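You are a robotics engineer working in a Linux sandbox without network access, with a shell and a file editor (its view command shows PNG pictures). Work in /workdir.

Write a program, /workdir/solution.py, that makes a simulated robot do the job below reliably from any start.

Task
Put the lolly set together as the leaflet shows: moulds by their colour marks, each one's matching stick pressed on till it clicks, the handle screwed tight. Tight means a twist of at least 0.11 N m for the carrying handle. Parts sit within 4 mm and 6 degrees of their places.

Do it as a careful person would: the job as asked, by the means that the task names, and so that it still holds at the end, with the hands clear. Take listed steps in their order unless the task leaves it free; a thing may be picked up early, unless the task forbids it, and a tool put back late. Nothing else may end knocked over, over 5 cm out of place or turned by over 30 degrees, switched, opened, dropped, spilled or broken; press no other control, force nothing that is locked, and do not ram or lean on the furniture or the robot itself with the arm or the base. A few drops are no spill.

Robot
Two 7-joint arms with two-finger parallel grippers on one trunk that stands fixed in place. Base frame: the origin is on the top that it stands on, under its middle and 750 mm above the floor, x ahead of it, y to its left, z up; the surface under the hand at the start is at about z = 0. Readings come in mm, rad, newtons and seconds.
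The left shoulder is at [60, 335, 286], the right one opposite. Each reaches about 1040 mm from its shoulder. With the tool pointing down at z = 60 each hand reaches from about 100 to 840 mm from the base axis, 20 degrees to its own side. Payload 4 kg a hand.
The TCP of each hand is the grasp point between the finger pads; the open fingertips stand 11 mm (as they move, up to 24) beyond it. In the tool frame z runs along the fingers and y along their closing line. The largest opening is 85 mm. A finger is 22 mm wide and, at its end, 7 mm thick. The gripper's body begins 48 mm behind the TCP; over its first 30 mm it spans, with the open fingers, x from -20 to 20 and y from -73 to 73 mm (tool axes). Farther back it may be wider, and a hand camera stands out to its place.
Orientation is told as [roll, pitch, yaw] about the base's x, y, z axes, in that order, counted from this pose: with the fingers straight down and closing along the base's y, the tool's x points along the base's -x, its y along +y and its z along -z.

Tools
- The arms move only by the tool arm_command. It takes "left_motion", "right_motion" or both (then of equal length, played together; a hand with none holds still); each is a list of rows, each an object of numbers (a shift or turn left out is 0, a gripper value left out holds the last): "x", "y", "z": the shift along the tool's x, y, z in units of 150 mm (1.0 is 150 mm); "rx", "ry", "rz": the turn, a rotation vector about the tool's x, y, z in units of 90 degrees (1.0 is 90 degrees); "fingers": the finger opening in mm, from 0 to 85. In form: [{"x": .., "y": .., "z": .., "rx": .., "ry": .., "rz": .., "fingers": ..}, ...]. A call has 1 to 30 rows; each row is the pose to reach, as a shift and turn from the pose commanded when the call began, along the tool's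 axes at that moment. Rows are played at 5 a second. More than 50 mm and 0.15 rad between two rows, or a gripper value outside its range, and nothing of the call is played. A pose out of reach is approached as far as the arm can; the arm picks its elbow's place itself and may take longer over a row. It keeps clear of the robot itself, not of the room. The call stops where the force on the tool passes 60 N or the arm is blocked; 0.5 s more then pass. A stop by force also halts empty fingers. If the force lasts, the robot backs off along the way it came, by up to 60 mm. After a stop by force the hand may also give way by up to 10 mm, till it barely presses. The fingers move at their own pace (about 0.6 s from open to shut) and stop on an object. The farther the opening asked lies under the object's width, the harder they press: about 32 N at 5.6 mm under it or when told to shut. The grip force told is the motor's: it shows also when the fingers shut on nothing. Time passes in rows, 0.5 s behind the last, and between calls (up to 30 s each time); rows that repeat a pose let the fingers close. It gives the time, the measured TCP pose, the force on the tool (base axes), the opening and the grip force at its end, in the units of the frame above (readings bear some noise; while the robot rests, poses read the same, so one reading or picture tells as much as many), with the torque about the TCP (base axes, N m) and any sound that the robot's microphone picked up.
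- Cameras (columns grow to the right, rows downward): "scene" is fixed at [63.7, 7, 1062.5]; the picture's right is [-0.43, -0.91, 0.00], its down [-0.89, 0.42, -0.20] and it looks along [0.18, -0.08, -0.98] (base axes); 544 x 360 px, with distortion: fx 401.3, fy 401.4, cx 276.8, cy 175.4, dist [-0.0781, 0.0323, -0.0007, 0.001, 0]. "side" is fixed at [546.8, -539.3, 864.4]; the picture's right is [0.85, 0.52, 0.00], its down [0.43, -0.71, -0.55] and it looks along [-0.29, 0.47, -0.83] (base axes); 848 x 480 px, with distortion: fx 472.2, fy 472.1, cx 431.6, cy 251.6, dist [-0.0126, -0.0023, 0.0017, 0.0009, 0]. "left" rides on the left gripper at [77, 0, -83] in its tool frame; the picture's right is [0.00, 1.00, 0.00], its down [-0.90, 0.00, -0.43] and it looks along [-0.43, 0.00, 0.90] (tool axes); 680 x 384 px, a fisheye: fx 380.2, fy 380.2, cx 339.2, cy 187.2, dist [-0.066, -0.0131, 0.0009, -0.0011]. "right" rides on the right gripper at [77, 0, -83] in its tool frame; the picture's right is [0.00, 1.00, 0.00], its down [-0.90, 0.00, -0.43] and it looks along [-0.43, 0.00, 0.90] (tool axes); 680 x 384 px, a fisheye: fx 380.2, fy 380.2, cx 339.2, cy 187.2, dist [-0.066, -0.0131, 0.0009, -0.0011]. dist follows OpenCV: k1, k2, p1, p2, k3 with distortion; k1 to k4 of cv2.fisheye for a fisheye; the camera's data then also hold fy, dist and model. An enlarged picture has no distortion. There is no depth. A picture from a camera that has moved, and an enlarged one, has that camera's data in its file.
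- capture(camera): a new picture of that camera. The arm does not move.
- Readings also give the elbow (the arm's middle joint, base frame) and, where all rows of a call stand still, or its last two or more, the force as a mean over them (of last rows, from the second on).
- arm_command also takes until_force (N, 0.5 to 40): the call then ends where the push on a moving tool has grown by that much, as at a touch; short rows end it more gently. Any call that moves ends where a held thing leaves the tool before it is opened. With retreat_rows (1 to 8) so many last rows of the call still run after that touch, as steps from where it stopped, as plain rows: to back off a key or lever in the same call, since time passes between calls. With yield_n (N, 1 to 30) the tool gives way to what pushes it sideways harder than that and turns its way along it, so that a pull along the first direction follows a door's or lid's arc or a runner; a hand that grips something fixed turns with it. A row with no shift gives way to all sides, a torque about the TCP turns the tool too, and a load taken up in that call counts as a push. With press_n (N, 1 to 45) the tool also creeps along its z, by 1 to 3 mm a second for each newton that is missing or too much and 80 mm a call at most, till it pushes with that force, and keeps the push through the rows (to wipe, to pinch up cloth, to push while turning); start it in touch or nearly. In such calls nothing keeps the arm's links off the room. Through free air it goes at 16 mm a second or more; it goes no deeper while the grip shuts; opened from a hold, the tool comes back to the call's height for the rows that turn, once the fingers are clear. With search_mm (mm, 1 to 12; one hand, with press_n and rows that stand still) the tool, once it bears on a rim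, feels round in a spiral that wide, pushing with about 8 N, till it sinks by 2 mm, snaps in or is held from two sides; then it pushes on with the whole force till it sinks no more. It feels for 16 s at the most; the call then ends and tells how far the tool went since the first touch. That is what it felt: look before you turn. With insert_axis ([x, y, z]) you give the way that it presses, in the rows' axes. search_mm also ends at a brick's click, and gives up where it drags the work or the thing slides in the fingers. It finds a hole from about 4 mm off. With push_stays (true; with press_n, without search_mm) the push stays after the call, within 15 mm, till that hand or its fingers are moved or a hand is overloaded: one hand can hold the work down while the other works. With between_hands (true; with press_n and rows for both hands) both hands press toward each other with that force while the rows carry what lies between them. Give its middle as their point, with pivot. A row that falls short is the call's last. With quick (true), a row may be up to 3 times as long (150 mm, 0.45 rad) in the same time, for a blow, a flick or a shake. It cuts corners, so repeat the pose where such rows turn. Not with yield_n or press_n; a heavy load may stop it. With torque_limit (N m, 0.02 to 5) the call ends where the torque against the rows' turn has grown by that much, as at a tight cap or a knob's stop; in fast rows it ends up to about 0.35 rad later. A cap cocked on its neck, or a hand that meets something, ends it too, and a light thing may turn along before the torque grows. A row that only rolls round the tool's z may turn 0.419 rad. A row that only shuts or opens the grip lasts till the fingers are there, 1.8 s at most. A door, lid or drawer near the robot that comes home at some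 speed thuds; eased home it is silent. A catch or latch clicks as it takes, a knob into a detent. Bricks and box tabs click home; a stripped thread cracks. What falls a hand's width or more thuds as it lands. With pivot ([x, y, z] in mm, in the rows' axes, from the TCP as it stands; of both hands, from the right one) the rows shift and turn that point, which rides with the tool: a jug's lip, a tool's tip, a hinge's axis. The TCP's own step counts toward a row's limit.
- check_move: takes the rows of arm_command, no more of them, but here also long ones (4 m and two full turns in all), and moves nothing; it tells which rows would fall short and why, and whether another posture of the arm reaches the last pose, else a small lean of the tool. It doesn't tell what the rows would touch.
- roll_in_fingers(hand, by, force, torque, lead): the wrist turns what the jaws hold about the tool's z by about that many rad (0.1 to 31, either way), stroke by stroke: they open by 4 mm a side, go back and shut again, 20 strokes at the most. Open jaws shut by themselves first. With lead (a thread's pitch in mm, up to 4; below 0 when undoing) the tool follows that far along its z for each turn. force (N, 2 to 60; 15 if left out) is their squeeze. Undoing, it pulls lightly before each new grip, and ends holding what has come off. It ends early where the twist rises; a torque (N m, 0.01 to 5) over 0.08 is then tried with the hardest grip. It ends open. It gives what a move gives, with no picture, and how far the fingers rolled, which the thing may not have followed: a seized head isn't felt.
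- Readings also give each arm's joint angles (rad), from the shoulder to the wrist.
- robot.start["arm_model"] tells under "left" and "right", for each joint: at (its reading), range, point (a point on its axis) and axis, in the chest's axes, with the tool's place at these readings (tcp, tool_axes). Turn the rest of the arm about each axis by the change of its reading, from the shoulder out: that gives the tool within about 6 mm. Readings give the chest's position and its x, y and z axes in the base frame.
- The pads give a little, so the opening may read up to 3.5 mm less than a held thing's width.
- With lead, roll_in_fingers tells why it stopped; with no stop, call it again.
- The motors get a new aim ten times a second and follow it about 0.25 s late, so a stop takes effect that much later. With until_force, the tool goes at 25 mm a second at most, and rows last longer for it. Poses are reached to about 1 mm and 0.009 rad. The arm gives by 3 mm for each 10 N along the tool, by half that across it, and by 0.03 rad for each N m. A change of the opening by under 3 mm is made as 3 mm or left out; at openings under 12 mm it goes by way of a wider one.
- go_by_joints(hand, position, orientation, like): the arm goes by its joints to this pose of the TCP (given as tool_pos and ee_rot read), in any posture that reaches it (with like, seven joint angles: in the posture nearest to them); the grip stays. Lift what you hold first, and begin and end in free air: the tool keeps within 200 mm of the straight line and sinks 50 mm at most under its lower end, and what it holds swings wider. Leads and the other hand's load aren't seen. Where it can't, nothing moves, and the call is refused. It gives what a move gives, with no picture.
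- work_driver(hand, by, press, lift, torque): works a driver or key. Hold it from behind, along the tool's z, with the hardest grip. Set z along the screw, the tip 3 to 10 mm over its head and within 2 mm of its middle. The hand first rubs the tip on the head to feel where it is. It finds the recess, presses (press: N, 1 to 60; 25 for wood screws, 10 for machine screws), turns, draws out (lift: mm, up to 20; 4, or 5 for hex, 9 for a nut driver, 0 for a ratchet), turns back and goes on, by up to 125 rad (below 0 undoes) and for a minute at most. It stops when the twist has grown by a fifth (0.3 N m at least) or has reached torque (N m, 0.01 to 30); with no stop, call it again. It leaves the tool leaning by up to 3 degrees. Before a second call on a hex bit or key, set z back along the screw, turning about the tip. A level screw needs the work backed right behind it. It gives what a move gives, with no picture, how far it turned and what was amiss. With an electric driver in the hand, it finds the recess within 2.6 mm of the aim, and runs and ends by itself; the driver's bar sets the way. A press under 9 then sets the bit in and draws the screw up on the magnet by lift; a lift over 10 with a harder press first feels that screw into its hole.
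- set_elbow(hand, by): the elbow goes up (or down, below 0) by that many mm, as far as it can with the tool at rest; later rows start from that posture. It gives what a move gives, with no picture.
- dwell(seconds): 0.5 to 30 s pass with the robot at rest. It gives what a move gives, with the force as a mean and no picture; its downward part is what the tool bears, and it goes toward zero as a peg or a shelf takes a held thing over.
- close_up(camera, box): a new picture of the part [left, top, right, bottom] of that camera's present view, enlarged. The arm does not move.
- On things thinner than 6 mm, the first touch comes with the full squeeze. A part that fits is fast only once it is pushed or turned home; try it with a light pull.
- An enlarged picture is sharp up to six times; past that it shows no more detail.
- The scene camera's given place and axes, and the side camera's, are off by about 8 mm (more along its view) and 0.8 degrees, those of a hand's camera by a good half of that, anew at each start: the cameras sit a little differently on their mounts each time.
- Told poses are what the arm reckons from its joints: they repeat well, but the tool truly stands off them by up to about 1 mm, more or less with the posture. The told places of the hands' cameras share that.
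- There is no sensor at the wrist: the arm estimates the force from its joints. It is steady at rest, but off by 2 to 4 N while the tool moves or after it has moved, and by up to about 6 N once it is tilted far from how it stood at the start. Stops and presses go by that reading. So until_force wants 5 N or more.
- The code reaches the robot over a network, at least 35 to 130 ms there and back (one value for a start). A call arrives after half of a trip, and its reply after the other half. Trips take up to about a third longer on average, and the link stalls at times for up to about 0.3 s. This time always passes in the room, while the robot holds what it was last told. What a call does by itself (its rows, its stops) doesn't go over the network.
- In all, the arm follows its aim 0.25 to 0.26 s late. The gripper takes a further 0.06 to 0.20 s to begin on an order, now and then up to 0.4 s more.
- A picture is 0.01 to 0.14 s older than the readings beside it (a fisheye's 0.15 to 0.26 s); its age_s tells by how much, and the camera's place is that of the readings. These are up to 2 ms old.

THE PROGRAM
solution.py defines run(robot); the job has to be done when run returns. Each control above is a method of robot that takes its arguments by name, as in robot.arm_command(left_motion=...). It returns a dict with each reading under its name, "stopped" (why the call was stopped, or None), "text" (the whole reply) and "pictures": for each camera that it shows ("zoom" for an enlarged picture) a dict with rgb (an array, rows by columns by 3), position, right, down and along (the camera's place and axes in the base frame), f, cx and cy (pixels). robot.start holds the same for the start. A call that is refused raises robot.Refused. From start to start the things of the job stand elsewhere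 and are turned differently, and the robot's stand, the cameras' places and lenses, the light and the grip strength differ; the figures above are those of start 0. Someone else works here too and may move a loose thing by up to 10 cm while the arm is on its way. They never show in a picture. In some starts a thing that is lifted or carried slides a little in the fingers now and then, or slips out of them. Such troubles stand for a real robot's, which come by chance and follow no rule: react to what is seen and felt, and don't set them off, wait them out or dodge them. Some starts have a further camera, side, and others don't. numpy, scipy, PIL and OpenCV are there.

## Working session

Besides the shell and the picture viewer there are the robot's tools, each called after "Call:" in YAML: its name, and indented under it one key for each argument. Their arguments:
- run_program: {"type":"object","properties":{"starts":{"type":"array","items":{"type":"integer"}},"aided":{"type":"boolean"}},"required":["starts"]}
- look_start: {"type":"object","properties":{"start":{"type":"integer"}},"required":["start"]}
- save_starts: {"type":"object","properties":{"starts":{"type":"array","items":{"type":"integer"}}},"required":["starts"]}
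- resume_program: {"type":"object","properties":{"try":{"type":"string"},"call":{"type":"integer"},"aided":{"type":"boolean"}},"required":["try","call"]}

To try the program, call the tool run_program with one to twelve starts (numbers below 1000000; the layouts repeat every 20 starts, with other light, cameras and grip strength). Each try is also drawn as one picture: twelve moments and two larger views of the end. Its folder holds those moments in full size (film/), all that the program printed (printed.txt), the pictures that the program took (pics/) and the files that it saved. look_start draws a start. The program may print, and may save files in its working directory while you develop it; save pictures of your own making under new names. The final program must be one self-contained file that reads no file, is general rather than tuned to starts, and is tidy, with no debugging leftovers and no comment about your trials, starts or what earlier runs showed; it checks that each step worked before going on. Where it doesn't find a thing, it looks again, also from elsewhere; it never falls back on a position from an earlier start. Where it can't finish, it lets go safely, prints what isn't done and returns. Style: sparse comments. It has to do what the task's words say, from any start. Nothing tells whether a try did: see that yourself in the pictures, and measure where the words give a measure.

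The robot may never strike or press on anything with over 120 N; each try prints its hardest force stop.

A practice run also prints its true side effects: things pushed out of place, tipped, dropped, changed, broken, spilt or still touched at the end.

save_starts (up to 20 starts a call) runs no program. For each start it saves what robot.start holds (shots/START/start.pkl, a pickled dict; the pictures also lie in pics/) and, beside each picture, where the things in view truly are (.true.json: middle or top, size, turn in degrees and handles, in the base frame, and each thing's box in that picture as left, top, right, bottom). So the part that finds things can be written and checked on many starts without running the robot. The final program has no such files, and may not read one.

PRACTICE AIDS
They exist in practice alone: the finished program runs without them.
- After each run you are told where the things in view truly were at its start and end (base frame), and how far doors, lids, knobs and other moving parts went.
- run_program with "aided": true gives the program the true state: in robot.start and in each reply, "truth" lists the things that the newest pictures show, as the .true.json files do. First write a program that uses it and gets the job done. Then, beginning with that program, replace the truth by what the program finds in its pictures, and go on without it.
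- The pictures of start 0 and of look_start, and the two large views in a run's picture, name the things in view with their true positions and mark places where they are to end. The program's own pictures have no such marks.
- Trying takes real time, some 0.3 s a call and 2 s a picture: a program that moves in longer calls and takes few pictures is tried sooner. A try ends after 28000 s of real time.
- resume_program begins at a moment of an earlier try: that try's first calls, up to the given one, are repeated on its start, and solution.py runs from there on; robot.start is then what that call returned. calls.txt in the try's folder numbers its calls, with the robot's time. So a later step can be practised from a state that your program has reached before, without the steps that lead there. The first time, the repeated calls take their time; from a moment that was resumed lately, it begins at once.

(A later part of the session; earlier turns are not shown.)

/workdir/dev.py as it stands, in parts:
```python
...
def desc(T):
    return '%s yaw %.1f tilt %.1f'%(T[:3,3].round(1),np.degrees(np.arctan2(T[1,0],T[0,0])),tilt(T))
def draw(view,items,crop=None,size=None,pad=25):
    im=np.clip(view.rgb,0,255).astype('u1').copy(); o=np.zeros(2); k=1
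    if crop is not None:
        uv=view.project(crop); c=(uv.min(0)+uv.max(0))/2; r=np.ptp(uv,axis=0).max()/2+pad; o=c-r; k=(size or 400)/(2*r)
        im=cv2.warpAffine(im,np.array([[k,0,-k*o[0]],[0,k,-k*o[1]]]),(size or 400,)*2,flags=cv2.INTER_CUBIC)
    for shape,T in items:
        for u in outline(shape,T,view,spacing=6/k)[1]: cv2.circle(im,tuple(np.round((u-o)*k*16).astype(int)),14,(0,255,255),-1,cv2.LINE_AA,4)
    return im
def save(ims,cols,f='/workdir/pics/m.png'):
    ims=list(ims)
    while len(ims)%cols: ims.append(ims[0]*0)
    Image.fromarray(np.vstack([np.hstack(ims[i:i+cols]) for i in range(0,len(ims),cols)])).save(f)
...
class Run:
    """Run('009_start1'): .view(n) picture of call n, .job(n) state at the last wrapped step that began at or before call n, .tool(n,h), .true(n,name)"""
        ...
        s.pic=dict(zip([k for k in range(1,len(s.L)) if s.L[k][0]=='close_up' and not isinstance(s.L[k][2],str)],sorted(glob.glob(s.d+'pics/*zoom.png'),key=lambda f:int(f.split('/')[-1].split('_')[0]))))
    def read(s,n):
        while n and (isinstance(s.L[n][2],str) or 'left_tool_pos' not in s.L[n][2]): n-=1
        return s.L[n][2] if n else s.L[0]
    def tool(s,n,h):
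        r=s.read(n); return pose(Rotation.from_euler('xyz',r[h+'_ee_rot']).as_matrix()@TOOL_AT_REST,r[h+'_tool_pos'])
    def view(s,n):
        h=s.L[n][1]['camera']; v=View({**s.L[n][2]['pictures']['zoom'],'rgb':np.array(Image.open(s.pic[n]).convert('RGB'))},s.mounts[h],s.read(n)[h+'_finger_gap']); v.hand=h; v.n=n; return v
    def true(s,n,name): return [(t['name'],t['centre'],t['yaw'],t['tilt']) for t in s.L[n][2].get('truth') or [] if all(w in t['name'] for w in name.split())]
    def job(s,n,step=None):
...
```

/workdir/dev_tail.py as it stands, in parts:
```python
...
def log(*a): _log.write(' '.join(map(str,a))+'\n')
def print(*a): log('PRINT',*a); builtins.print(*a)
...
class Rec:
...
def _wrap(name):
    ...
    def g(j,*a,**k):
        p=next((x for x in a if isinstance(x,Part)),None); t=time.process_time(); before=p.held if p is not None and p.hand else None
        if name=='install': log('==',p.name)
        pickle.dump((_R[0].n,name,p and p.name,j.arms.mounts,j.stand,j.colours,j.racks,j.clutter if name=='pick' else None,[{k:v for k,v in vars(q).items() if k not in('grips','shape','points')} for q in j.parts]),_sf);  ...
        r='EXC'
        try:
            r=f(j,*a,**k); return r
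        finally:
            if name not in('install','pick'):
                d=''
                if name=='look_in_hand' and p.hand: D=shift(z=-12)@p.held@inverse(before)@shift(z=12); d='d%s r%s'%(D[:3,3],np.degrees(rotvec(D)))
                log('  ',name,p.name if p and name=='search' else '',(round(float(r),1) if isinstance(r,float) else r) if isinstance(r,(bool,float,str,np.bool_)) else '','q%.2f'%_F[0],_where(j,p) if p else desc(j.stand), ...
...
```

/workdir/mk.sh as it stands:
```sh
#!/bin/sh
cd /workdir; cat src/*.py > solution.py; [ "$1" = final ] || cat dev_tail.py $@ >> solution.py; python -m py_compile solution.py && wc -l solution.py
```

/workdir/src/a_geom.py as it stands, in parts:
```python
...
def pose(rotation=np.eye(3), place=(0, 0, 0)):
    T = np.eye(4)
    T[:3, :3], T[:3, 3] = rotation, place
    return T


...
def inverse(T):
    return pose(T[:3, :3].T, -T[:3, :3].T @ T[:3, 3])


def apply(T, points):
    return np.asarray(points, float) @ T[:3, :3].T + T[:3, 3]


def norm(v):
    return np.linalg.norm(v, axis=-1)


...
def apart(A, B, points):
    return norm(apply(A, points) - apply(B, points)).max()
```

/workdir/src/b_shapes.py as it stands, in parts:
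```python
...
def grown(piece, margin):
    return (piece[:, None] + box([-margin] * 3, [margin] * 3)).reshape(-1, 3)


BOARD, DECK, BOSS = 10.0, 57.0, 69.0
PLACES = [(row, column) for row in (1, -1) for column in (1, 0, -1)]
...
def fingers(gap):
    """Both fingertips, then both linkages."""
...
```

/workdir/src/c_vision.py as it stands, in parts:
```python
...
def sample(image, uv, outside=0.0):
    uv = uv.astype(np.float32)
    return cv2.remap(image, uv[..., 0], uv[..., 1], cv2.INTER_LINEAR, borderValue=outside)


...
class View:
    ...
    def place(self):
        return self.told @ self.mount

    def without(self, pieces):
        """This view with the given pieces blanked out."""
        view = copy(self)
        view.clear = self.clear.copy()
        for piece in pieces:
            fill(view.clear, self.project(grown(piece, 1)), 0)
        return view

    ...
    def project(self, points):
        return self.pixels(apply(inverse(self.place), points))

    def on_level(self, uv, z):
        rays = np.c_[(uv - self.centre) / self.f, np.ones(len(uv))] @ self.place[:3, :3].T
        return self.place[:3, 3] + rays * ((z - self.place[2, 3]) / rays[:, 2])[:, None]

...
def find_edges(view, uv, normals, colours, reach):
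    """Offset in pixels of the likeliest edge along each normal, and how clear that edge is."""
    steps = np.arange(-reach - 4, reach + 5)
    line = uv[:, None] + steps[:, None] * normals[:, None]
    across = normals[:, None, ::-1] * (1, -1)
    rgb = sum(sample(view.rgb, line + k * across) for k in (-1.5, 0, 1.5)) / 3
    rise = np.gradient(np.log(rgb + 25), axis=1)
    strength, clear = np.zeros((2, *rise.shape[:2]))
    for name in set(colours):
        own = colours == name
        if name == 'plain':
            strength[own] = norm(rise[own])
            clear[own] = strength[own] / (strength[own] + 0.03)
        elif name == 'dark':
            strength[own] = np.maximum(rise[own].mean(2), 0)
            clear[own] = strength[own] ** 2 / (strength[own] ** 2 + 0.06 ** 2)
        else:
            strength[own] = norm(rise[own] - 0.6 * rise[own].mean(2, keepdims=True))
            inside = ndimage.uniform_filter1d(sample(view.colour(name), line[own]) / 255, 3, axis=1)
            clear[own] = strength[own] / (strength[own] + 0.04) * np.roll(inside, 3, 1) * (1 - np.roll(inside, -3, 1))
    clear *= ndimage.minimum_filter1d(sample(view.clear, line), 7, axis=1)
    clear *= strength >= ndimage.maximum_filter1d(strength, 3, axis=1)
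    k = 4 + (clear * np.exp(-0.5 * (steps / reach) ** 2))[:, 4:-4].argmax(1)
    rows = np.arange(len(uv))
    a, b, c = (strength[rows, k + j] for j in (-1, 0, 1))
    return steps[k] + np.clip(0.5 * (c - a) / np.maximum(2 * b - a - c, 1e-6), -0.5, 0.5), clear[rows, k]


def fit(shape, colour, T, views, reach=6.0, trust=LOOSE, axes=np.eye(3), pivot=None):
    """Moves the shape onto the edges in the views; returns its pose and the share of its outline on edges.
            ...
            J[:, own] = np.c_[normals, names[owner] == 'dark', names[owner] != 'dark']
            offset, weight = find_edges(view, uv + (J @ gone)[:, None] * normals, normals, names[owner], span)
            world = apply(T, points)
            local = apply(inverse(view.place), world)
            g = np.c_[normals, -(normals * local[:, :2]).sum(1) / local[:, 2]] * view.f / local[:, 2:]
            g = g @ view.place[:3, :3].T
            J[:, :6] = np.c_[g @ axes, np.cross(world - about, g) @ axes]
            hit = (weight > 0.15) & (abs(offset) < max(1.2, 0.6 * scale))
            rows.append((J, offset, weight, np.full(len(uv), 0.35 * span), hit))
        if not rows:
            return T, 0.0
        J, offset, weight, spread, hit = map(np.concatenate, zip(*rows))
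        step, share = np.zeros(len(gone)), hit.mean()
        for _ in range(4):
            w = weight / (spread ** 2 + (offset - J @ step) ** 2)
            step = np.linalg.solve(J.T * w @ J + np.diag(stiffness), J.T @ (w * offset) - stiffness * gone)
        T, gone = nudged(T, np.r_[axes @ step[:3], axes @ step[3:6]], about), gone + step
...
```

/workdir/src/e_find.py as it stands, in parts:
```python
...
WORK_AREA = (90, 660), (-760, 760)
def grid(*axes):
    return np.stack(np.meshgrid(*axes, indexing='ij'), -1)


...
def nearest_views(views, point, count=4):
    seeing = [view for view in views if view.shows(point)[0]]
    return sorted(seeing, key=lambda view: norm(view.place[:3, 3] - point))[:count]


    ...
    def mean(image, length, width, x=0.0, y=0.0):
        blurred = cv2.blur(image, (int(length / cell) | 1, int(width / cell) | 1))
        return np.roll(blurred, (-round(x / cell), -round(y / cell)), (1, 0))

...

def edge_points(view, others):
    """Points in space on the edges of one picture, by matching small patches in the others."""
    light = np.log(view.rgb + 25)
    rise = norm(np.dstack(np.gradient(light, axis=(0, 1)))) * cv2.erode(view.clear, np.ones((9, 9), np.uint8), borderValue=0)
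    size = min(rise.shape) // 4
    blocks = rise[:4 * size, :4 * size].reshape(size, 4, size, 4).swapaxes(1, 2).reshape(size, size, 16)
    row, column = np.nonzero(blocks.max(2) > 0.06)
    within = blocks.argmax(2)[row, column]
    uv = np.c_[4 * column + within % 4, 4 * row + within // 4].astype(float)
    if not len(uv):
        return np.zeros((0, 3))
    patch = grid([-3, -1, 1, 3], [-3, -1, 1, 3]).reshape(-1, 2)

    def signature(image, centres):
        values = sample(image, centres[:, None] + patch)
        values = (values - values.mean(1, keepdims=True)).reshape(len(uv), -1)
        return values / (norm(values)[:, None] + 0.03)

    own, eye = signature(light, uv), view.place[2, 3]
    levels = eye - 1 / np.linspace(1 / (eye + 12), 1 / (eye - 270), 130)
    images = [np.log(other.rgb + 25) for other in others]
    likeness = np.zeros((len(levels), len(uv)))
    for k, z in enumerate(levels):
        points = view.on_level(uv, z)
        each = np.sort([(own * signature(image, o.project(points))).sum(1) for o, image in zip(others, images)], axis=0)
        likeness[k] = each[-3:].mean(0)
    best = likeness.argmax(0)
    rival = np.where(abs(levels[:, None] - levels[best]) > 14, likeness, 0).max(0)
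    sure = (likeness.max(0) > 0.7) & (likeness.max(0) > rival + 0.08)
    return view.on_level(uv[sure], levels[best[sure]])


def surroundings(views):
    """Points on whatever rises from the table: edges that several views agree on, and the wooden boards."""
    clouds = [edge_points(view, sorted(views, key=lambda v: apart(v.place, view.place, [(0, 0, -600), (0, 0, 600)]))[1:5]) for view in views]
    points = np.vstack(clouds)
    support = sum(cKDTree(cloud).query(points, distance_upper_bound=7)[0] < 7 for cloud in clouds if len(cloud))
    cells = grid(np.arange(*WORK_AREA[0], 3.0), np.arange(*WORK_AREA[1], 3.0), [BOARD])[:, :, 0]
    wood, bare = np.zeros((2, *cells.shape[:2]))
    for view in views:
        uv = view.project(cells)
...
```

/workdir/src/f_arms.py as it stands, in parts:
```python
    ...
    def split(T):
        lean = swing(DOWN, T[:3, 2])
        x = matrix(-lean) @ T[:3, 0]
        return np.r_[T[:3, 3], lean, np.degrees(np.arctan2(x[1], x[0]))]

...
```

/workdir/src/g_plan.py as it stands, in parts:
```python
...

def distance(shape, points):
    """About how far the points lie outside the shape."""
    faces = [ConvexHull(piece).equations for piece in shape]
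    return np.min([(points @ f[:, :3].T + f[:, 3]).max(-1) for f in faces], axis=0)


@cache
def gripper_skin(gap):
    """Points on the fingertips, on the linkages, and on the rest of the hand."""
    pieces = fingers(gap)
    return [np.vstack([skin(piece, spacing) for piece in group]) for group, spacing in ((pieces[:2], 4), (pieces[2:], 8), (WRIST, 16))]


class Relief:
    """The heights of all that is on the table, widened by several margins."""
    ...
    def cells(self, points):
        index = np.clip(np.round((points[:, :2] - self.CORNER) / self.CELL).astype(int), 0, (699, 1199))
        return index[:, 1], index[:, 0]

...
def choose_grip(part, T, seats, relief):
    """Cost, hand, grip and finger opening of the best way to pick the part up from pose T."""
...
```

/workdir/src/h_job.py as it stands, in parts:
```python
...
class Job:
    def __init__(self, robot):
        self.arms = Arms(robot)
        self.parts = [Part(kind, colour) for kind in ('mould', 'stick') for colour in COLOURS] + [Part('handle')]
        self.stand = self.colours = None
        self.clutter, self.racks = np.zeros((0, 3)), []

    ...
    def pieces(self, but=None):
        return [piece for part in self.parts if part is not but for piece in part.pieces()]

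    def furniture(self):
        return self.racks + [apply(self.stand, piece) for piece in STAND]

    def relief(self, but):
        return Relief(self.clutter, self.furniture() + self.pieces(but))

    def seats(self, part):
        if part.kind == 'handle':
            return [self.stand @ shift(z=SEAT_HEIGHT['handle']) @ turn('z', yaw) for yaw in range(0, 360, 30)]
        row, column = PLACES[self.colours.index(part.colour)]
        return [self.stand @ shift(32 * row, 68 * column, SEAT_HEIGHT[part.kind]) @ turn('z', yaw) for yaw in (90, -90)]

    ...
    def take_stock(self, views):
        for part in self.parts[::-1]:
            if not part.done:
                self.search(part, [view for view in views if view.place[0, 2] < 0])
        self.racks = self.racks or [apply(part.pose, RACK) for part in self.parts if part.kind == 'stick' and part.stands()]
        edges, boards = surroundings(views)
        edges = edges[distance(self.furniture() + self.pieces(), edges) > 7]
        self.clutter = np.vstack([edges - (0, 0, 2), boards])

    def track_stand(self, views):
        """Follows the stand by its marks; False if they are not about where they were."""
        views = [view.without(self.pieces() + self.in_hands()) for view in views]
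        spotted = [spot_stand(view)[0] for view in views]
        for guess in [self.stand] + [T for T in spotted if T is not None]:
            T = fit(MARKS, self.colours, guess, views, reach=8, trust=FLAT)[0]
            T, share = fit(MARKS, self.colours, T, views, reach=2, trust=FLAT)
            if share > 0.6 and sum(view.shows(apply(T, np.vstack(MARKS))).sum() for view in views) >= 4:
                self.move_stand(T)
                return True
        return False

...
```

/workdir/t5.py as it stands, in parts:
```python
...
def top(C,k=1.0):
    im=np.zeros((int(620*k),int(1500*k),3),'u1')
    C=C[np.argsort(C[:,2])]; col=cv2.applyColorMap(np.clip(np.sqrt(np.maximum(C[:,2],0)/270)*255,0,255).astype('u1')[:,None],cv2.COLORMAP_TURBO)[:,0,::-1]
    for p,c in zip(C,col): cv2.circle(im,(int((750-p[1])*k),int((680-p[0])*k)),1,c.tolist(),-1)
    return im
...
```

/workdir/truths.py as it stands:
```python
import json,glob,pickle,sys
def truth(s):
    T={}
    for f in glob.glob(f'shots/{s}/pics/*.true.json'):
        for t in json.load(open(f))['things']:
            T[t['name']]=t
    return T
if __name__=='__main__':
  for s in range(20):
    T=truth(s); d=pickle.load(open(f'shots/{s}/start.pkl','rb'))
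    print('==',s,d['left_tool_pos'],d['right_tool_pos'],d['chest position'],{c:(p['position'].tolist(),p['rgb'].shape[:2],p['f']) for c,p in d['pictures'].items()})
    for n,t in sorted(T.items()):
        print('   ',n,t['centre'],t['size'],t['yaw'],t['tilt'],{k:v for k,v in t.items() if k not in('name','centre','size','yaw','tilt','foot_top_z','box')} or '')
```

View /workdir/pics/m.png

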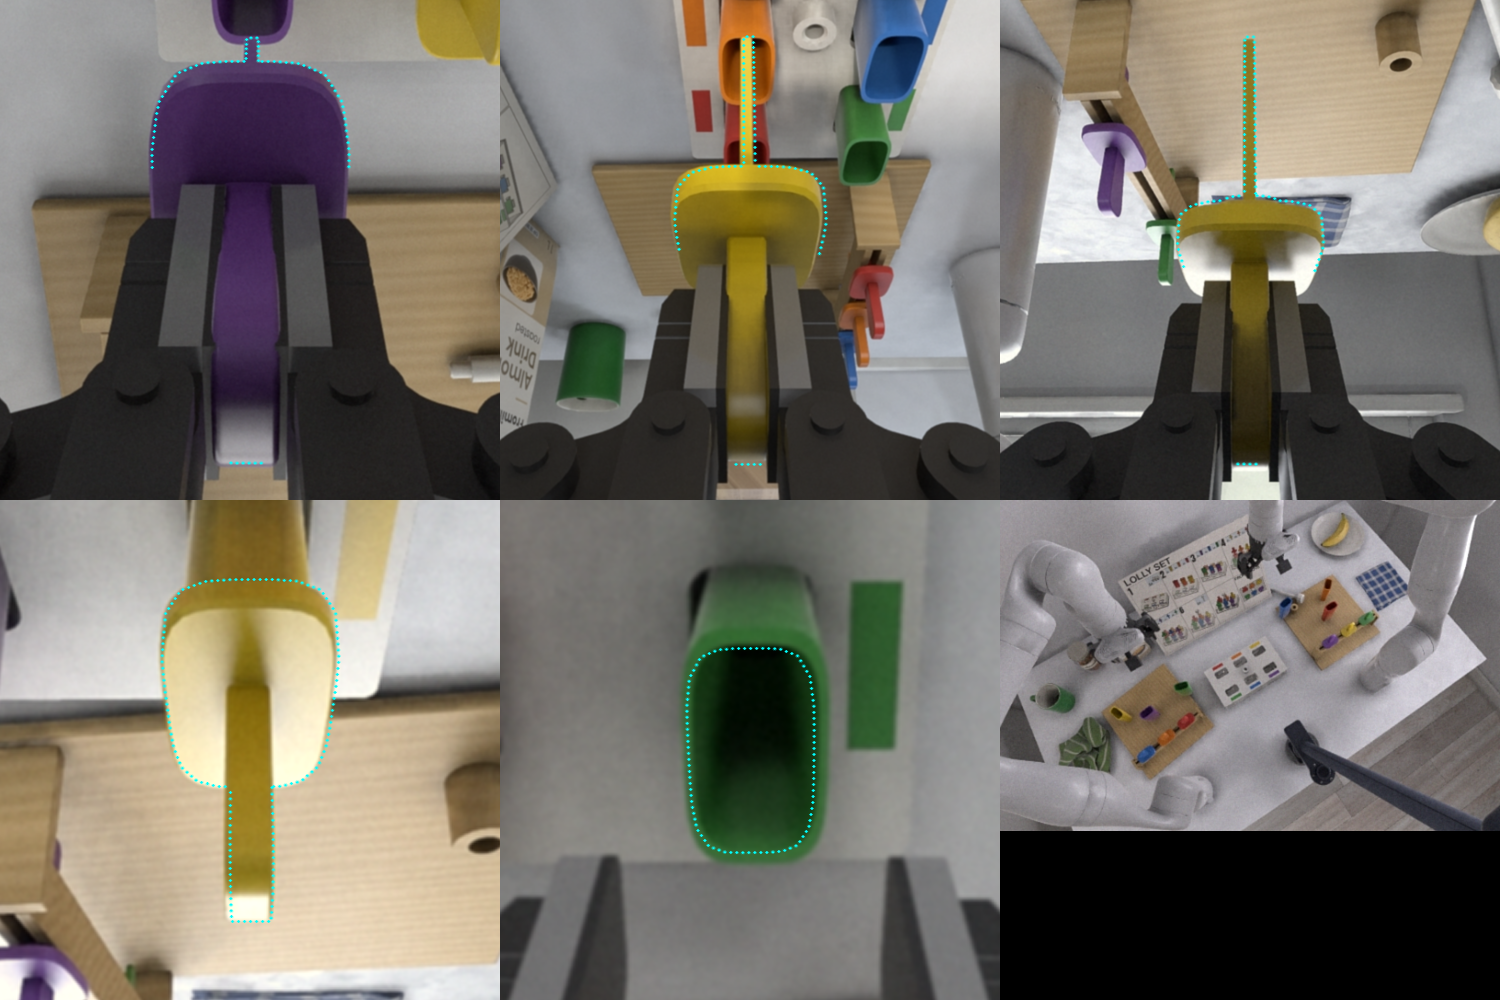

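```bash
cd /workdir; for s in 0 1 2 3; do echo start $s; grep -h look_in_hand runs/009_start$s/log.txt | sed -e 's/.*q\([0-9.]*\) .* d\[/\1 [/; s/TRUE.*//; s/  */ /g' | head -14 | tr '\n' ';' | cut -c1-620; echo; done; ./lg 009_start3 '== yellow mould' 34 | tail -27 | grep -v track; ./lg 009_start0 '== handle' 50 | tail -19 | grep -v track
cat > t8.py <<'E'
from dev import *
def relief_pic(j,p,T=None,gap=None,half=110):
    R=j.relief(p); c=apply(p.pose,p.points).mean(0); k=500/(2*half)
    G=c+grid(np.linspace(half,-half,500),np.linspace(half,-half,500),[0.])[:,:,0]; H=R.heights[R.cells(G.reshape(-1,3))].reshape(500,500)
    im=cv2.applyColorMap(np.clip(np.sqrt(H/200)*255,0,255).astype('u1'),cv2.COLORMAP_TURBO)[...,::-1].copy()
    px=lambda P:np.round((half-(P-c)[:,1::-1])*k).astype(np.int32)
    for q in p.pieces(): cv2.polylines(im,[cv2.convexHull(px(q))],True,(255,255,255))
    if T is not None:
        for q in fingers(gap): cv2.polylines(im,[cv2.convexHull(px(apply(T,q)))],True,(255,0,255))
    return im
if __name__=='__main__':
    R=Run(sys.argv[1]); j=R.job(int(sys.argv[2]),'pick'); p=j.part; cost,h,g,op=choose_grip(p,p.pose,j.seats(p),j.relief(p)); print(p.name,cost,h,op,desc(p.pose),desc(p.pose@g.pose))
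    vs=nearest_views([R.view(n) for n in list(R.pic)[:18]],p.last_seen,2)
    save([relief_pic(j,p,p.pose@g.pose,op)]+[draw(v,[(p.shape,p.pose)],apply(p.pose,p.points),500,50) for v in vs],3)
E
python t8.py 009_start3 999
```

```text
start 0
0.95 [-0.3 -0.8 0.3] r[0.9 0.1 0.4] ;0.42 [-1.1 0.3 -0.8] r[-0.3 -0.1 0. ] ;0.56 [-0.5 0.4 0.2] r[-0.2 -0.1 -0. ] ;0.95 [-0.3 -0.6 0.3] r[-0.8 -0.1 -0.4] ;0.99 [ 0.6 -0.2 -0.7] r[-1. -1.6 1.1] ;0.93 [ 0.6 -0.7 0.2] r[ 0.3 -0. -0.2] ;0.45 [-0.3 0.4 0.6] r[ 0.5 -0. -0. ] ;0.97 [-1. -0.8 3.1] r[0.7 0.2 1.4] ;1.00 [-0.9 -0. -2.8] r[0.3 4.3 0.4] ;0.85 [ 0. 0.5 -0.7] r[-0.3 -0.3 0.1] ;0.94 [ 0.2 -0.6 -0.8] r[ 0. -0.2 -0.1] ;0.82 [-0.4 0. -2.1] r[ 0.1 -0.3 0.2] ;0.69 [-0.6 0.6 -1.3] r[-0.4 -0.1 -0.7] ;0.88 [ 0. 0.4 -0.9] r[-0.1 0.1 0.3] ;

start 1
0.96 [-0.7 1. 0.8] r[ 1.3 -0.2 0.3] ;0.89 [0. 0.7 0.1] r[ 0.5 0.4 -0.2] ;0.91 [-0. 1.1 0.7] r[-0.7 -0.1 -0.2] ;0.97 [-0. 0.3 0.4] r[ 0.3 -0. -0.1] ;0.96 [ 0.6 0.7 -0.1] r[ 0.3 -0. -0.1] ;0.98 [-0.9 0.3 1. ] r[-0. 0.1 -0.1] ;0.89 [-0.8 0.8 0.8] r[ 0.6 -0.1 -0.5] ;0.88 [-0.7 1.1 0.5] r[ 1.2 -0.3 -0.3] ;0.42 [-0. -0.4 1. ] r[-0.9 -0.1 -0.3] ;0.86 [ 0.3 -0.1 -2.7] r[-0.2 -0.7 -0.3] ;0.72 [ 6.6 0. -4.5] r[ -0.2 -21.4 -0.1] ;0.49 [-4. 0.5 3.7] r[-0.3 17.8 0.5] ;0.70 [ 5.2 -0.6 -2.4] r[ 0.8 -18.2 -0.5] ;0.50 [-4.2 0.4 3.6] r[ 0.1 17.8 0.7] ;

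start 2
0.91 [ 1.7 1. -0. ] r[ 0.5 -0.2 0.6] ;0.73 [-1.8 -0.4 0.1] r[ 0.2 -0.2 -0.1] ;0.46 [-1.1 -0.7 0.4] r[ 0.1 -0.1 -0.5] ;0.97 [ 0.8 0.7 -2.9] r[ 0.1 -0.9 0.1] ;0.93 [-0.1 0.9 0.5] r[ 0.7 -0.1 0.1] ;0.96 [1.3 0.8 0.3] r[ 0.6 -0.2 0. ] ;0.90 [ 0.4 -0.4 -1.4] r[-0.1 -0.5 -0.1] ;0.95 [-1. 0.7 2.2] r[0.2 0.9 1.5] ;0.93 [ 0.1 0.1 -0.6] r[ 0. 6.4 -0.4] ;0.89 [-1.3 -0.1 0.2] r[-0.2 0.8 0.2] ;0.96 [ 7. -0.2 -4.7] r[ 0.3 -21.4 -0.2] ;0.78 [-0.7 0.1 0.3] r[ 0.4 1.5 -0.3] ;0.93 [ 0.4 0.2 -0.8] r[-0.2 0.1 0.1] ;0.92 [0.2 0.3 0.2] r[-0.2 -0.2 -0. ] ;

start 3
 look_in_hand EXC q0.94 None ;0.95 [1.3 0.6 0.8] r[-0.6 0.3 -0.2] ;0.81 [-1.8 0.3 -8.5] r[-0.2 -0.1 -0.4] ;0.59 [-1.2 -0. -2.5] r[-0.9 0.5 0.1] ;0.94 [-1.2 -0. -6. ] r[ 0.1 -0.7 0.3] ;0.32 [-2. 0.6 0.8] r[-0.2 -0.2 0.2] ;0.94 [-0.2 0.1 0. ] r[-0.3 -0.2 -0. ] ;0.97 [ 3.9 -0. 7.6] r[ 0.8 -5.1 1.2] ;0.86 [-1. 0.3 -0.7] r[-0.1 -0.1 -0.1] ;0.91 [-1.2 0. -2.3] r[-0.1 0. -0.2] ;0.81 [ 0. 0.2 -0.7] r[ 0. -0.2 0.6] ;0.95 [ 1. -0. -0.9] r[0.3 0.2 0.7] ;0.85 [-1.1 -0.1 -1. ] r[0. 0.1 0.9] ;

== yellow mould
 grip 0.2 left w23+26 lean0 z76 final1
#44 t89 right=12 [294.6, -202.3, 327.7] F[-1, 1, 2] g85.1/0 
#45 t92 right=11 [381.7, -398.8, 331.6] F[-2, 0, 0] g85.1/0 
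#46 t94 left_=7 [367.4, 409.3, 160.3] F[0, 0, 2] g49.1/0 
 look_at 1.8 q0.94 [367.9 408.8 53.3] yaw 20.5 tilt 0 TRUE [368, 410, 53] yaw 21 tilt 0 
#48 t95 left_=2 [368.1, 409.1, 143.4] F[0, -1, 2] g49.1/0 
#49 t98 left_=11 until=7 [367.8, 408.5, 102.3] F[0, 0, 2] g49.1/0 
#50 t100 left_=2 [367.9, 408.5, 102.4] F[0, 0, 2] g23.6/27 
#51 t101 left_=9 [367.9, 408.7, 154] F[0, 0, -1] g0/23 STOP 6: the held thing left the tool 
#52 t106 left_=21 [320.6, -50.3, 198.9] F[0, -1, 1] g0/23 
 look_in_hand EXC q0.94 None TRUE [368, 410, 53] yaw 21 tilt 0 
PRINT the yellow mould slipped out of the fingers
#53 t107 left_=2 [320.5, -50.1, 199] F[0, -1, 1] g7.9/0 
#54 t109 left_=6 [320.6, -50.2, 285.6] F[1, 0, 0] g7.9/0 
== yellow mould
#55 t112 left_=13 [378.4, 400.8, 330.1] F[1, -1, 1] g7.9/0 
#56 t115 right=8 [404.9, -85.6, 308.6] F[0, -2, 2] g85.1/0 
#58 t118 right=13 [314.9, -55.9, 304.2] F[0, 0, 1] g85.1/0 
#60 t121 right=13 [279.5, 30.3, 307.9] F[1, -1, 0] g85.1/0 
 search yellow mould q0.00 None 
#62 t127 left_=18 right=18 [272.1, 499.4, 432.5] F[2, 0, 0] g84.8/0 [271.9, -60.5, 433] F[0, 0, 1] g85.1/0 
#65 t129 left_=5 right=5 [372.1, 389.6, 433.4] F[1, 0, 0] g84.8/0 [372.1, -170.4, 432.1] F[-1, -1, 2] g85.1/0 
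#68 t131 left_=5 right=5 [271.2, 280.8, 432.3] F[3, 0, 0] g84.8/0 [270.6, -279.5, 433.6] F[1, 0, 1] g85.1/0 
#289 t590 left_=7 [297.3, -62.3, 280.3] F[0, 2, -1] g31.5/32 
 look_in_hand q1.00 [297.7 -62.3 211.5] yaw -89.9 tilt 0.2 d[-0. -0.6 2.6] r[-0.2 0.2 0. ] TRUE [297, -61, 211] yaw -83 tilt 0 
#292 t592 left_=2 [296.1, -62.6, 283.5] F[1, 2, -2] g31.5/32 
#293 t595 left_=15 [296.3, -63.6, 210.6] F[1, 1, -2] g31.5/32 
 look_in_hand q0.99 [297.6 -64.2 141.2] yaw -179.9 tilt 0.3 d[-1.2 0.4 0.5] r[-0. 0. 0.] TRUE [297, -63, 141] yaw -173 tilt 0 
#296 t596 left_=2 [295.4, -63.4, 210.7] F[1, 1, 0] g31.5/32 
#297 t599 left_=9 until=6 [294.8, -62.7, 197.2] F[1, 1, -1] g31.5/32 STOP 9: touch 
#298 t661 hand=left by=31 lead=2 torqu=0.17 [295.3, -62.8, 193.3] F[1, 1, -3] g47.2/0 fingers rolled: 14.137|strokes: 6
#299 t699 hand=left by=31 lead=2 torqu=0.17 [295.5, -62.7, 191.6] F[0, 1, -1] g47.2/0 STOP the twist at the wrist rose to the torque asked for fingers rolled: 4.276|strokes: 4
#300 t700 left_=2 [295.5, -62.7, 191.6] F[0, 1, -1] g47.2/0 
#301 t702 left_=6 [294.8, -62.5, 252] F[1, 2, -2] g47.2/0 
 sits True q1.00 [296.4 -61.8 122.2] yaw -25.3 tilt 0.2 TRUE [295, -62, 122] yaw -171 tilt 0 
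#303 t703 left_=3 [295, -62.2, 284.5] F[2, 0, 0] g47.2/0 
#304 t707 left_=17 right=17 [378.7, 400.8, 329.8] F[2, 1, -1] g47.2/0 [379.6, -399.9, 330.6] F[0, 3, 1] g33.9/0 
PRINT The lolly set is put together.
cpu 109.508347437Traceback (most recent call last):
  File "/workdir/t8.py", line 12, in <module>
    R=Run(sys.argv[1]); j=R.job(int(sys.argv[2]),'pick'); p=j.part; cost,h,g,op=choose_grip(p,p.pose,j.seats(p),j.relief(p)); print(p.name,cost,h,op,desc(p.pose),desc(p.pose@g.pose))
                          ~~~~~^^^^^^^^^^^^^^^^^^^^^^^^^
  File "/workdir/dev.py", line 49, in job
    j=Job(Rb); j.arms.readings=s.read(n); j.arms.mounts=s.mounts
                               ~~~~~~^^^
  File "/workdir/dev.py", line 40, in read
    while n and (isinstance(s.L[n][2],str) or 'left_tool_pos' not in s.L[n][2]): n-=1
                            ~~~^^^
IndexError: list index out of range
```

View /workdir/pics/m.png

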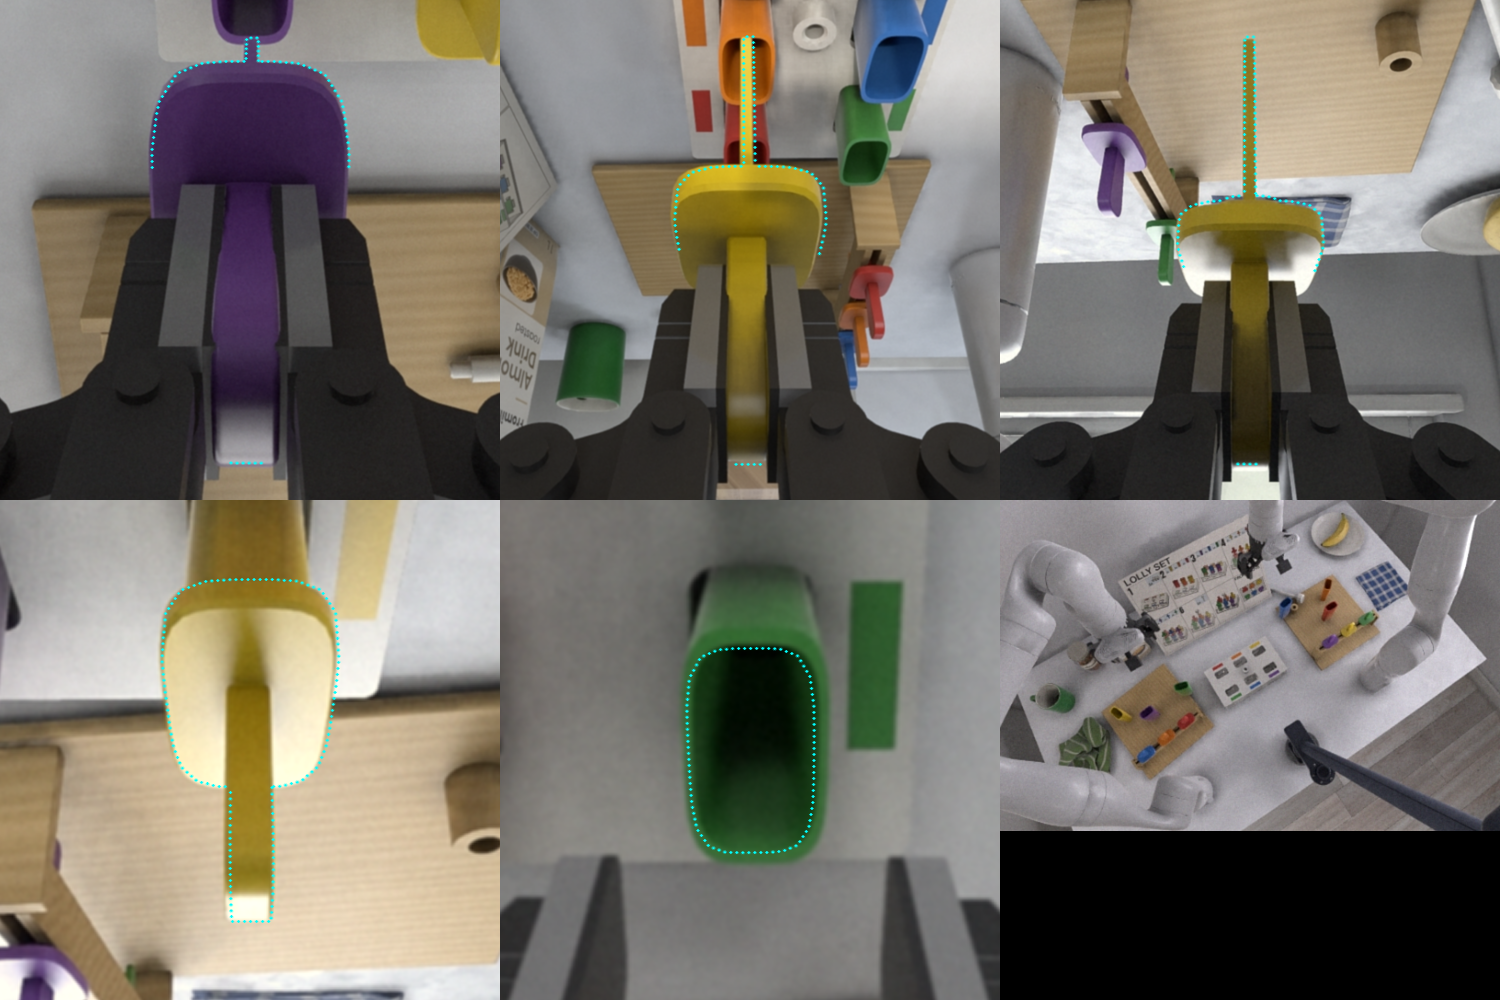

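```bash
cd /workdir; sed -i 's/    def read(s,n):/    def read(s,n):\n        n=min(n,len(s.L)-1)/' dev.py
python t8.py 009_start3 999
```

```text
handle 30.791948344322137 right 26 [ 512.2 -221.7    3.8] yaw 31.3 tilt 78.2 [ 441.4 -264.8   35.2] yaw -148.7 tilt 151.8
```

View /workdir/pics/m.png

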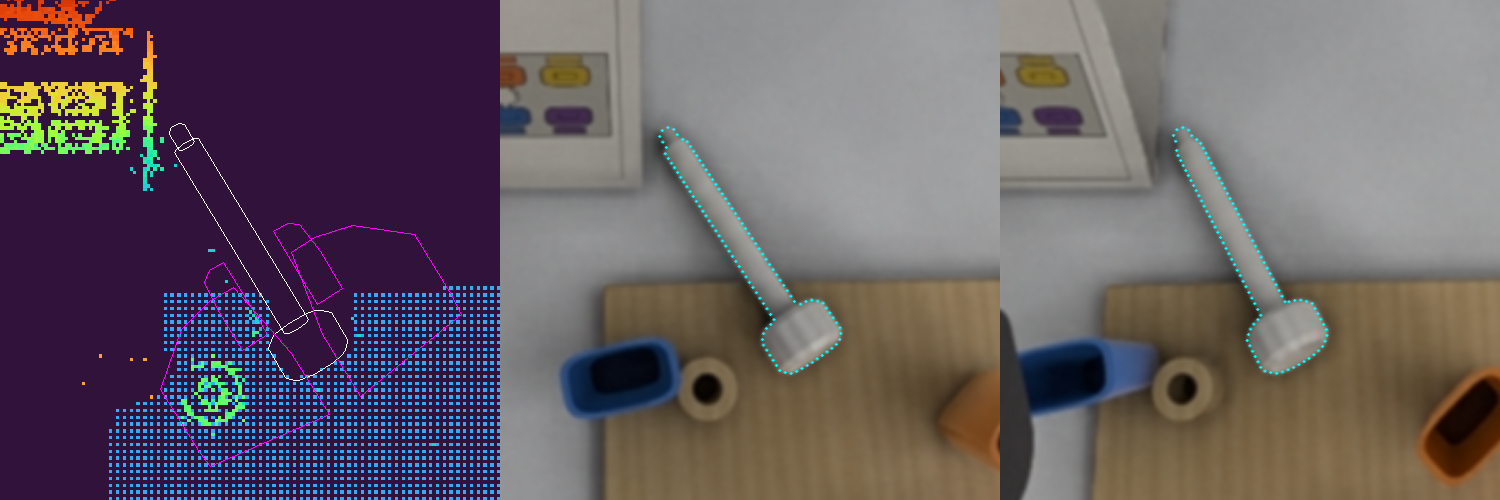

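```bash
cd /workdir; python - <<'E'
p='/workdir/src/e_find.py'; s=open(p).read()
a=s.index("def edge_points(")
s=s[:a]+'''def edge_points(view, others):
    """Points in space on the edges of one picture, by matching small patches in the others."""
    light, *images = [np.log(each.rgb + 25) for each in (view, *others)]
    rise = norm(np.dstack(np.gradient(light, axis=(0, 1)))) * cv2.erode(view.clear, np.ones((9, 9), np.uint8), borderValue=0)
    size = min(rise.shape) // 4
    blocks = rise[:4 * size, :4 * size].reshape(size, 4, size, 4).swapaxes(1, 2).reshape(size, size, 16)
    row, column = np.nonzero(blocks.max(2) > 0.06)
    within = blocks.argmax(2)[row, column]
    uv = np.c_[4 * column + within % 4, 4 * row + within // 4].astype(float)
    if not len(uv):
        return np.zeros((0, 3))
    patch = grid([-3, -1, 1, 3], [-3, -1, 1, 3]).reshape(-1, 2).astype(np.float32)
    centring = np.kron(np.eye(len(patch)) - 1 / len(patch), np.eye(3)).astype(np.float32)

    def signature(image, centres):
        values = sample(image, centres.astype(np.float32)[:, None] + patch).reshape(len(uv), -1) @ centring
        return values / (np.sqrt(np.einsum('ij,ij->i', values, values))[:, None] + 0.03)

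    own, eye = signature(light, uv), view.place[2, 3]
    levels = eye - 1 / np.linspace(1 / (eye + 12), 1 / (eye - 270), 130)
    likeness = np.zeros((len(levels), len(uv)))
    for k, z in enumerate(levels):
        points = view.on_level(uv, z)
        each = [np.einsum('ij,ij->i', own, signature(image, other.project(points))) for other, image in zip(others, images)]
        likeness[k] = np.sort(each, axis=0)[-3:].mean(0)
    best = likeness.argmax(0)
    rival = np.where(abs(levels[:, None] - levels[best]) > 14, likeness, 0).max(0)
    sure = (likeness.max(0) > 0.7) & (likeness.max(0) > rival + 0.08)
    return view.on_level(uv[sure], levels[best[sure]])


def find_clutter(views, known):
    """Points on whatever else rises from the table: edges that several views agree on."""
    clouds = []
    for view in views:
        others = sorted(views, key=lambda other: apart(other.place, view.place, [(0, 0, -600), (0, 0, 600)]))
        clouds.append(edge_points(view.without([grown(piece, 2) for piece in known]), others[1:5]))
    points = np.vstack(clouds)
    support = sum(cKDTree(cloud).query(points, distance_upper_bound=7)[0] < 7 for cloud in clouds if len(cloud))
    points = points[(support >= 3) & (points[:, 2] > BOARD + 10) & (distance(known, points) > 7)]
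    return points[cKDTree(points).query_ball_point(points, 9, return_length=True) >= 10] - (0, 0, 2)


def find_boards(views):
    """The wooden boards that the parts were laid out on."""
    cells = grid(np.arange(*WORK_AREA[0], 2.0), np.arange(*WORK_AREA[1], 2.0), [BOARD])[:, :, 0]
    wood, bare = np.zeros((2, *cells.shape[:2]))
    for view in views:
        uv = view.project(cells)
        hue, sat, _ = cv2.split(cv2.cvtColor(sample(view.rgb, uv) / 255, cv2.COLOR_RGB2HSV))
        wood += sample(view.clear, uv) * ((abs(hue - 34) < 6) & (sat > 0.24) & (sat < 0.62))
        bare += sample(view.clear, uv) * (sat < 0.16)
    labels, count = ndimage.label(ndimage.binary_opening(wood > np.maximum(2 * bare, 1), np.ones((9, 9))))
    lumps = [cells[labels == k + 1] for k in range(count)]
    return [lump[ConvexHull(lump[:, :2]).vertices] for lump in lumps if len(lump) > 3000]


'''
open(p,'w').write(s)

p='/workdir/src/g_plan.py'; s=open(p).read()
a=s.index("def distance("); b=s.index("@cache\ndef gripper_skin")
d=s[a:b]; s=s[:a]+s[b:]
open(p,'w').write(s)
p='/workdir/src/b_shapes.py'; s=open(p).read()
s=s.replace("BOARD, DECK",d+"BOARD, DECK",1)
open(p,'w').write(s)

p='/workdir/src/c_vision.py'; s=open(p).read()
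s=s.replace('''            clear[own] = strength[own] / (strength[own] + 0.04) * np.roll(inside, 3, 1) * (1 - np.roll(inside, -3, 1))
''','''            border = np.maximum(np.roll(inside, 3, 1), 0.35) * (1 - np.roll(inside, -3, 1))  # glare may bleach the inside
            clear[own] = border * strength[own] / (strength[own] + 0.04)
''')
s=s.replace("rows.append((J, offset, weight, np.full","rows.append((J, offset, weight * min(1, 25 / len(uv)), np.full")
open(p,'w').write(s)

p='/workdir/src/h_job.py'; s=open(p).read()
s=s.replace("self.clutter, self.racks = np.zeros((0, 3)), []","self.clutter, self.racks, self.boards = np.zeros((0, 3)), [], []")
s=s.replace("Relief(self.clutter, self.furniture()","Relief(self.clutter, self.boards + self.furniture()")
a=s.index("        edges, boards = surroundings"); b=s.index("    def track_stand")
s=s[:a]+"        self.clutter, self.boards = find_clutter(views, self.furniture() + self.pieces()), find_boards(views)\n\n"+s[b:]
open(p,'w').write(s)
s=open('dev_tail.py').read().replace("j.colours,j.racks,","j.colours,j.racks+j.boards,"); open('dev_tail.py','w').write(s)
E
cat > t9.py <<'E'
from dev import *
from t5 import top
ims=[]
for r in sys.argv[1:]:
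    R=Run(r); j=R.job(45,'install'); vs=[R.view(n) for n in list(R.pic)[:18]]; t=time.time()
    C=find_clutter(vs,j.furniture()+j.pieces()); t1=time.time(); B=find_boards(vs); print(len(C),t1-t,time.time()-t1)
    im=top(C)
    for q in B+j.pieces()+j.furniture(): cv2.polylines(im,[cv2.convexHull(np.int32(np.c_[750-q[:,1],680-q[:,0]]))],True,(120,120,120))
    ims.append(im[:540])
save(ims,1)
E
cat > t10.py <<'E'
from dev import *
# in-hand check statistics
for r in sys.argv[1:]:
    R=Run(r); out=[]
    for e in R.S:
        if e[1]!='look_in_hand' or e[0]+1 not in R.pic: continue
        n=e[0]+1; j=R.job(n-1,'look_in_hand'); p=j.part; tool=R.tool(n,p.hand); T0=T=tool@p.held
        v=R.view(n).without([q for o in j.parts if o.colour==p.colour for q in o.pieces()])
        for reach in (3,): T,sh=fit(p.shape,p.looks,T,[v],reach,(1,1,1,1,1,1),tool[:3,:3],apply(inverse(p.held),(0,0,12)))
        c=(0,0,{'mould':42.5,'stick':-7,'handle':62.5}[p.kind]); tr=R.true(n,p.name)
        out.append('%s%s q%.2f m%.1f'%(p.name[0],p.kind[0],sh,apart(T,T0,p.points))+(' e%.1f>%.1f'%(norm(apply(T0,c)-tr[0][1]),norm(apply(T,c)-tr[0][1])) if tr else ''))
    print(r,' | '.join(out[:15]))
E
export OMP_NUM_THREADS=1; python t9.py 009_start3 009_start1 & python t10.py 009_start{0,1,2,3}; wait
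```

```text
009_start0 ym q0.94 m1.7 e1.4>1.7 | om q0.92 m1.5 e0.9>0.5 | rm q0.92 m0.8 e0.7>0.3 | pm q0.93 m0.6 e1.2>1.0 | bm q0.98 m2.0 e1.4>1.0 | gm q0.94 m1.2 e0.8>1.6 | gm q0.97 m0.6 e0.9>0.7 | ys q0.97 m0.9 e0.8>0.8 | ys q0.91 m2.5 e5.6>5.1 | os q0.99 m0.9 e1.7>2.0 | rs q1.00 m0.8 e2.2>2.0 | ps q0.99 m1.2 e2.0>1.9 | bs q0.96 m1.1 e1.4>1.7 | gs q0.95 m0.9 e1.3>0.8 | hh q1.00 m1.0 e0.8>1.0
009_start1 ym q0.96 m1.1 e0.9>1.0 | om q0.91 m1.0 e0.2>0.4 | om q0.95 m1.8 e1.7>0.5 | rm q0.98 m0.4 e0.7>0.5 | pm q0.95 m0.8 e1.2>1.0 | bm q0.99 m1.2 e0.5>0.8 | gm q0.88 m1.1 e0.6>0.7 | gm q0.91 m1.3 e0.6>0.9 | gm q0.96 m1.0 e1.5>0.9 | ys q0.95 m0.6 e1.5>1.4 | ys q0.63 m0.6 e1.7>1.3 | ys q0.60 m0.8 e5.5>5.7 | ys q0.88 m1.1 e1.6>1.4 | ys q0.57 m0.7 e5.5>5.7 | ys q0.87 m0.6 e2.2>1.9
009_start2 ym q0.93 m1.6 e0.9>1.0 | om q0.79 m1.6 e0.7>1.4 | rm q0.88 m1.2 e1.2>1.8 | pm q0.94 m2.6 e3.2>1.6 | bm q0.96 m1.0 e1.2>1.4 | gm q0.96 m1.4 e1.0>1.2 | ys q0.99 m0.6 e1.3>1.1 | os q0.99 m1.1 e2.0>2.0 | os q0.94 m0.8 e4.6>4.2 | rs q0.93 m1.2 e1.4>0.9 | ps q0.97 m0.4 e2.3>2.2 | ps q0.85 m1.0 e6.9>7.3 | ps q0.95 m0.6 e5.8>5.9 | ps q0.90 m0.4 e7.5>7.3 | ps q0.90 m0.4 e6.6>6.4
009_start3 ym q0.98 m2.1 e1.6>1.5 | om q0.27 m1.7 e8.5>8.2 | rm q0.87 m2.8 e1.8>1.3 | pm q0.60 m2.4 e6.7>5.4 | bm q0.95 m1.5 e1.1>1.0 | gm q0.94 m0.6 e1.3>0.9 | ys q0.52 m0.2 e7.7>7.8 | os q1.00 m1.2 e1.6>1.0 | rs q1.00 m2.0 e2.7>2.0 | ps q0.99 m0.6 e1.9>2.0 | bs q0.99 m1.2 e2.2>1.7 | gs q0.99 m1.4 e2.0>2.2
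19201 28.44349431991577 0.25617527961730957
20066 28.283278942108154 0.21569085121154785
```

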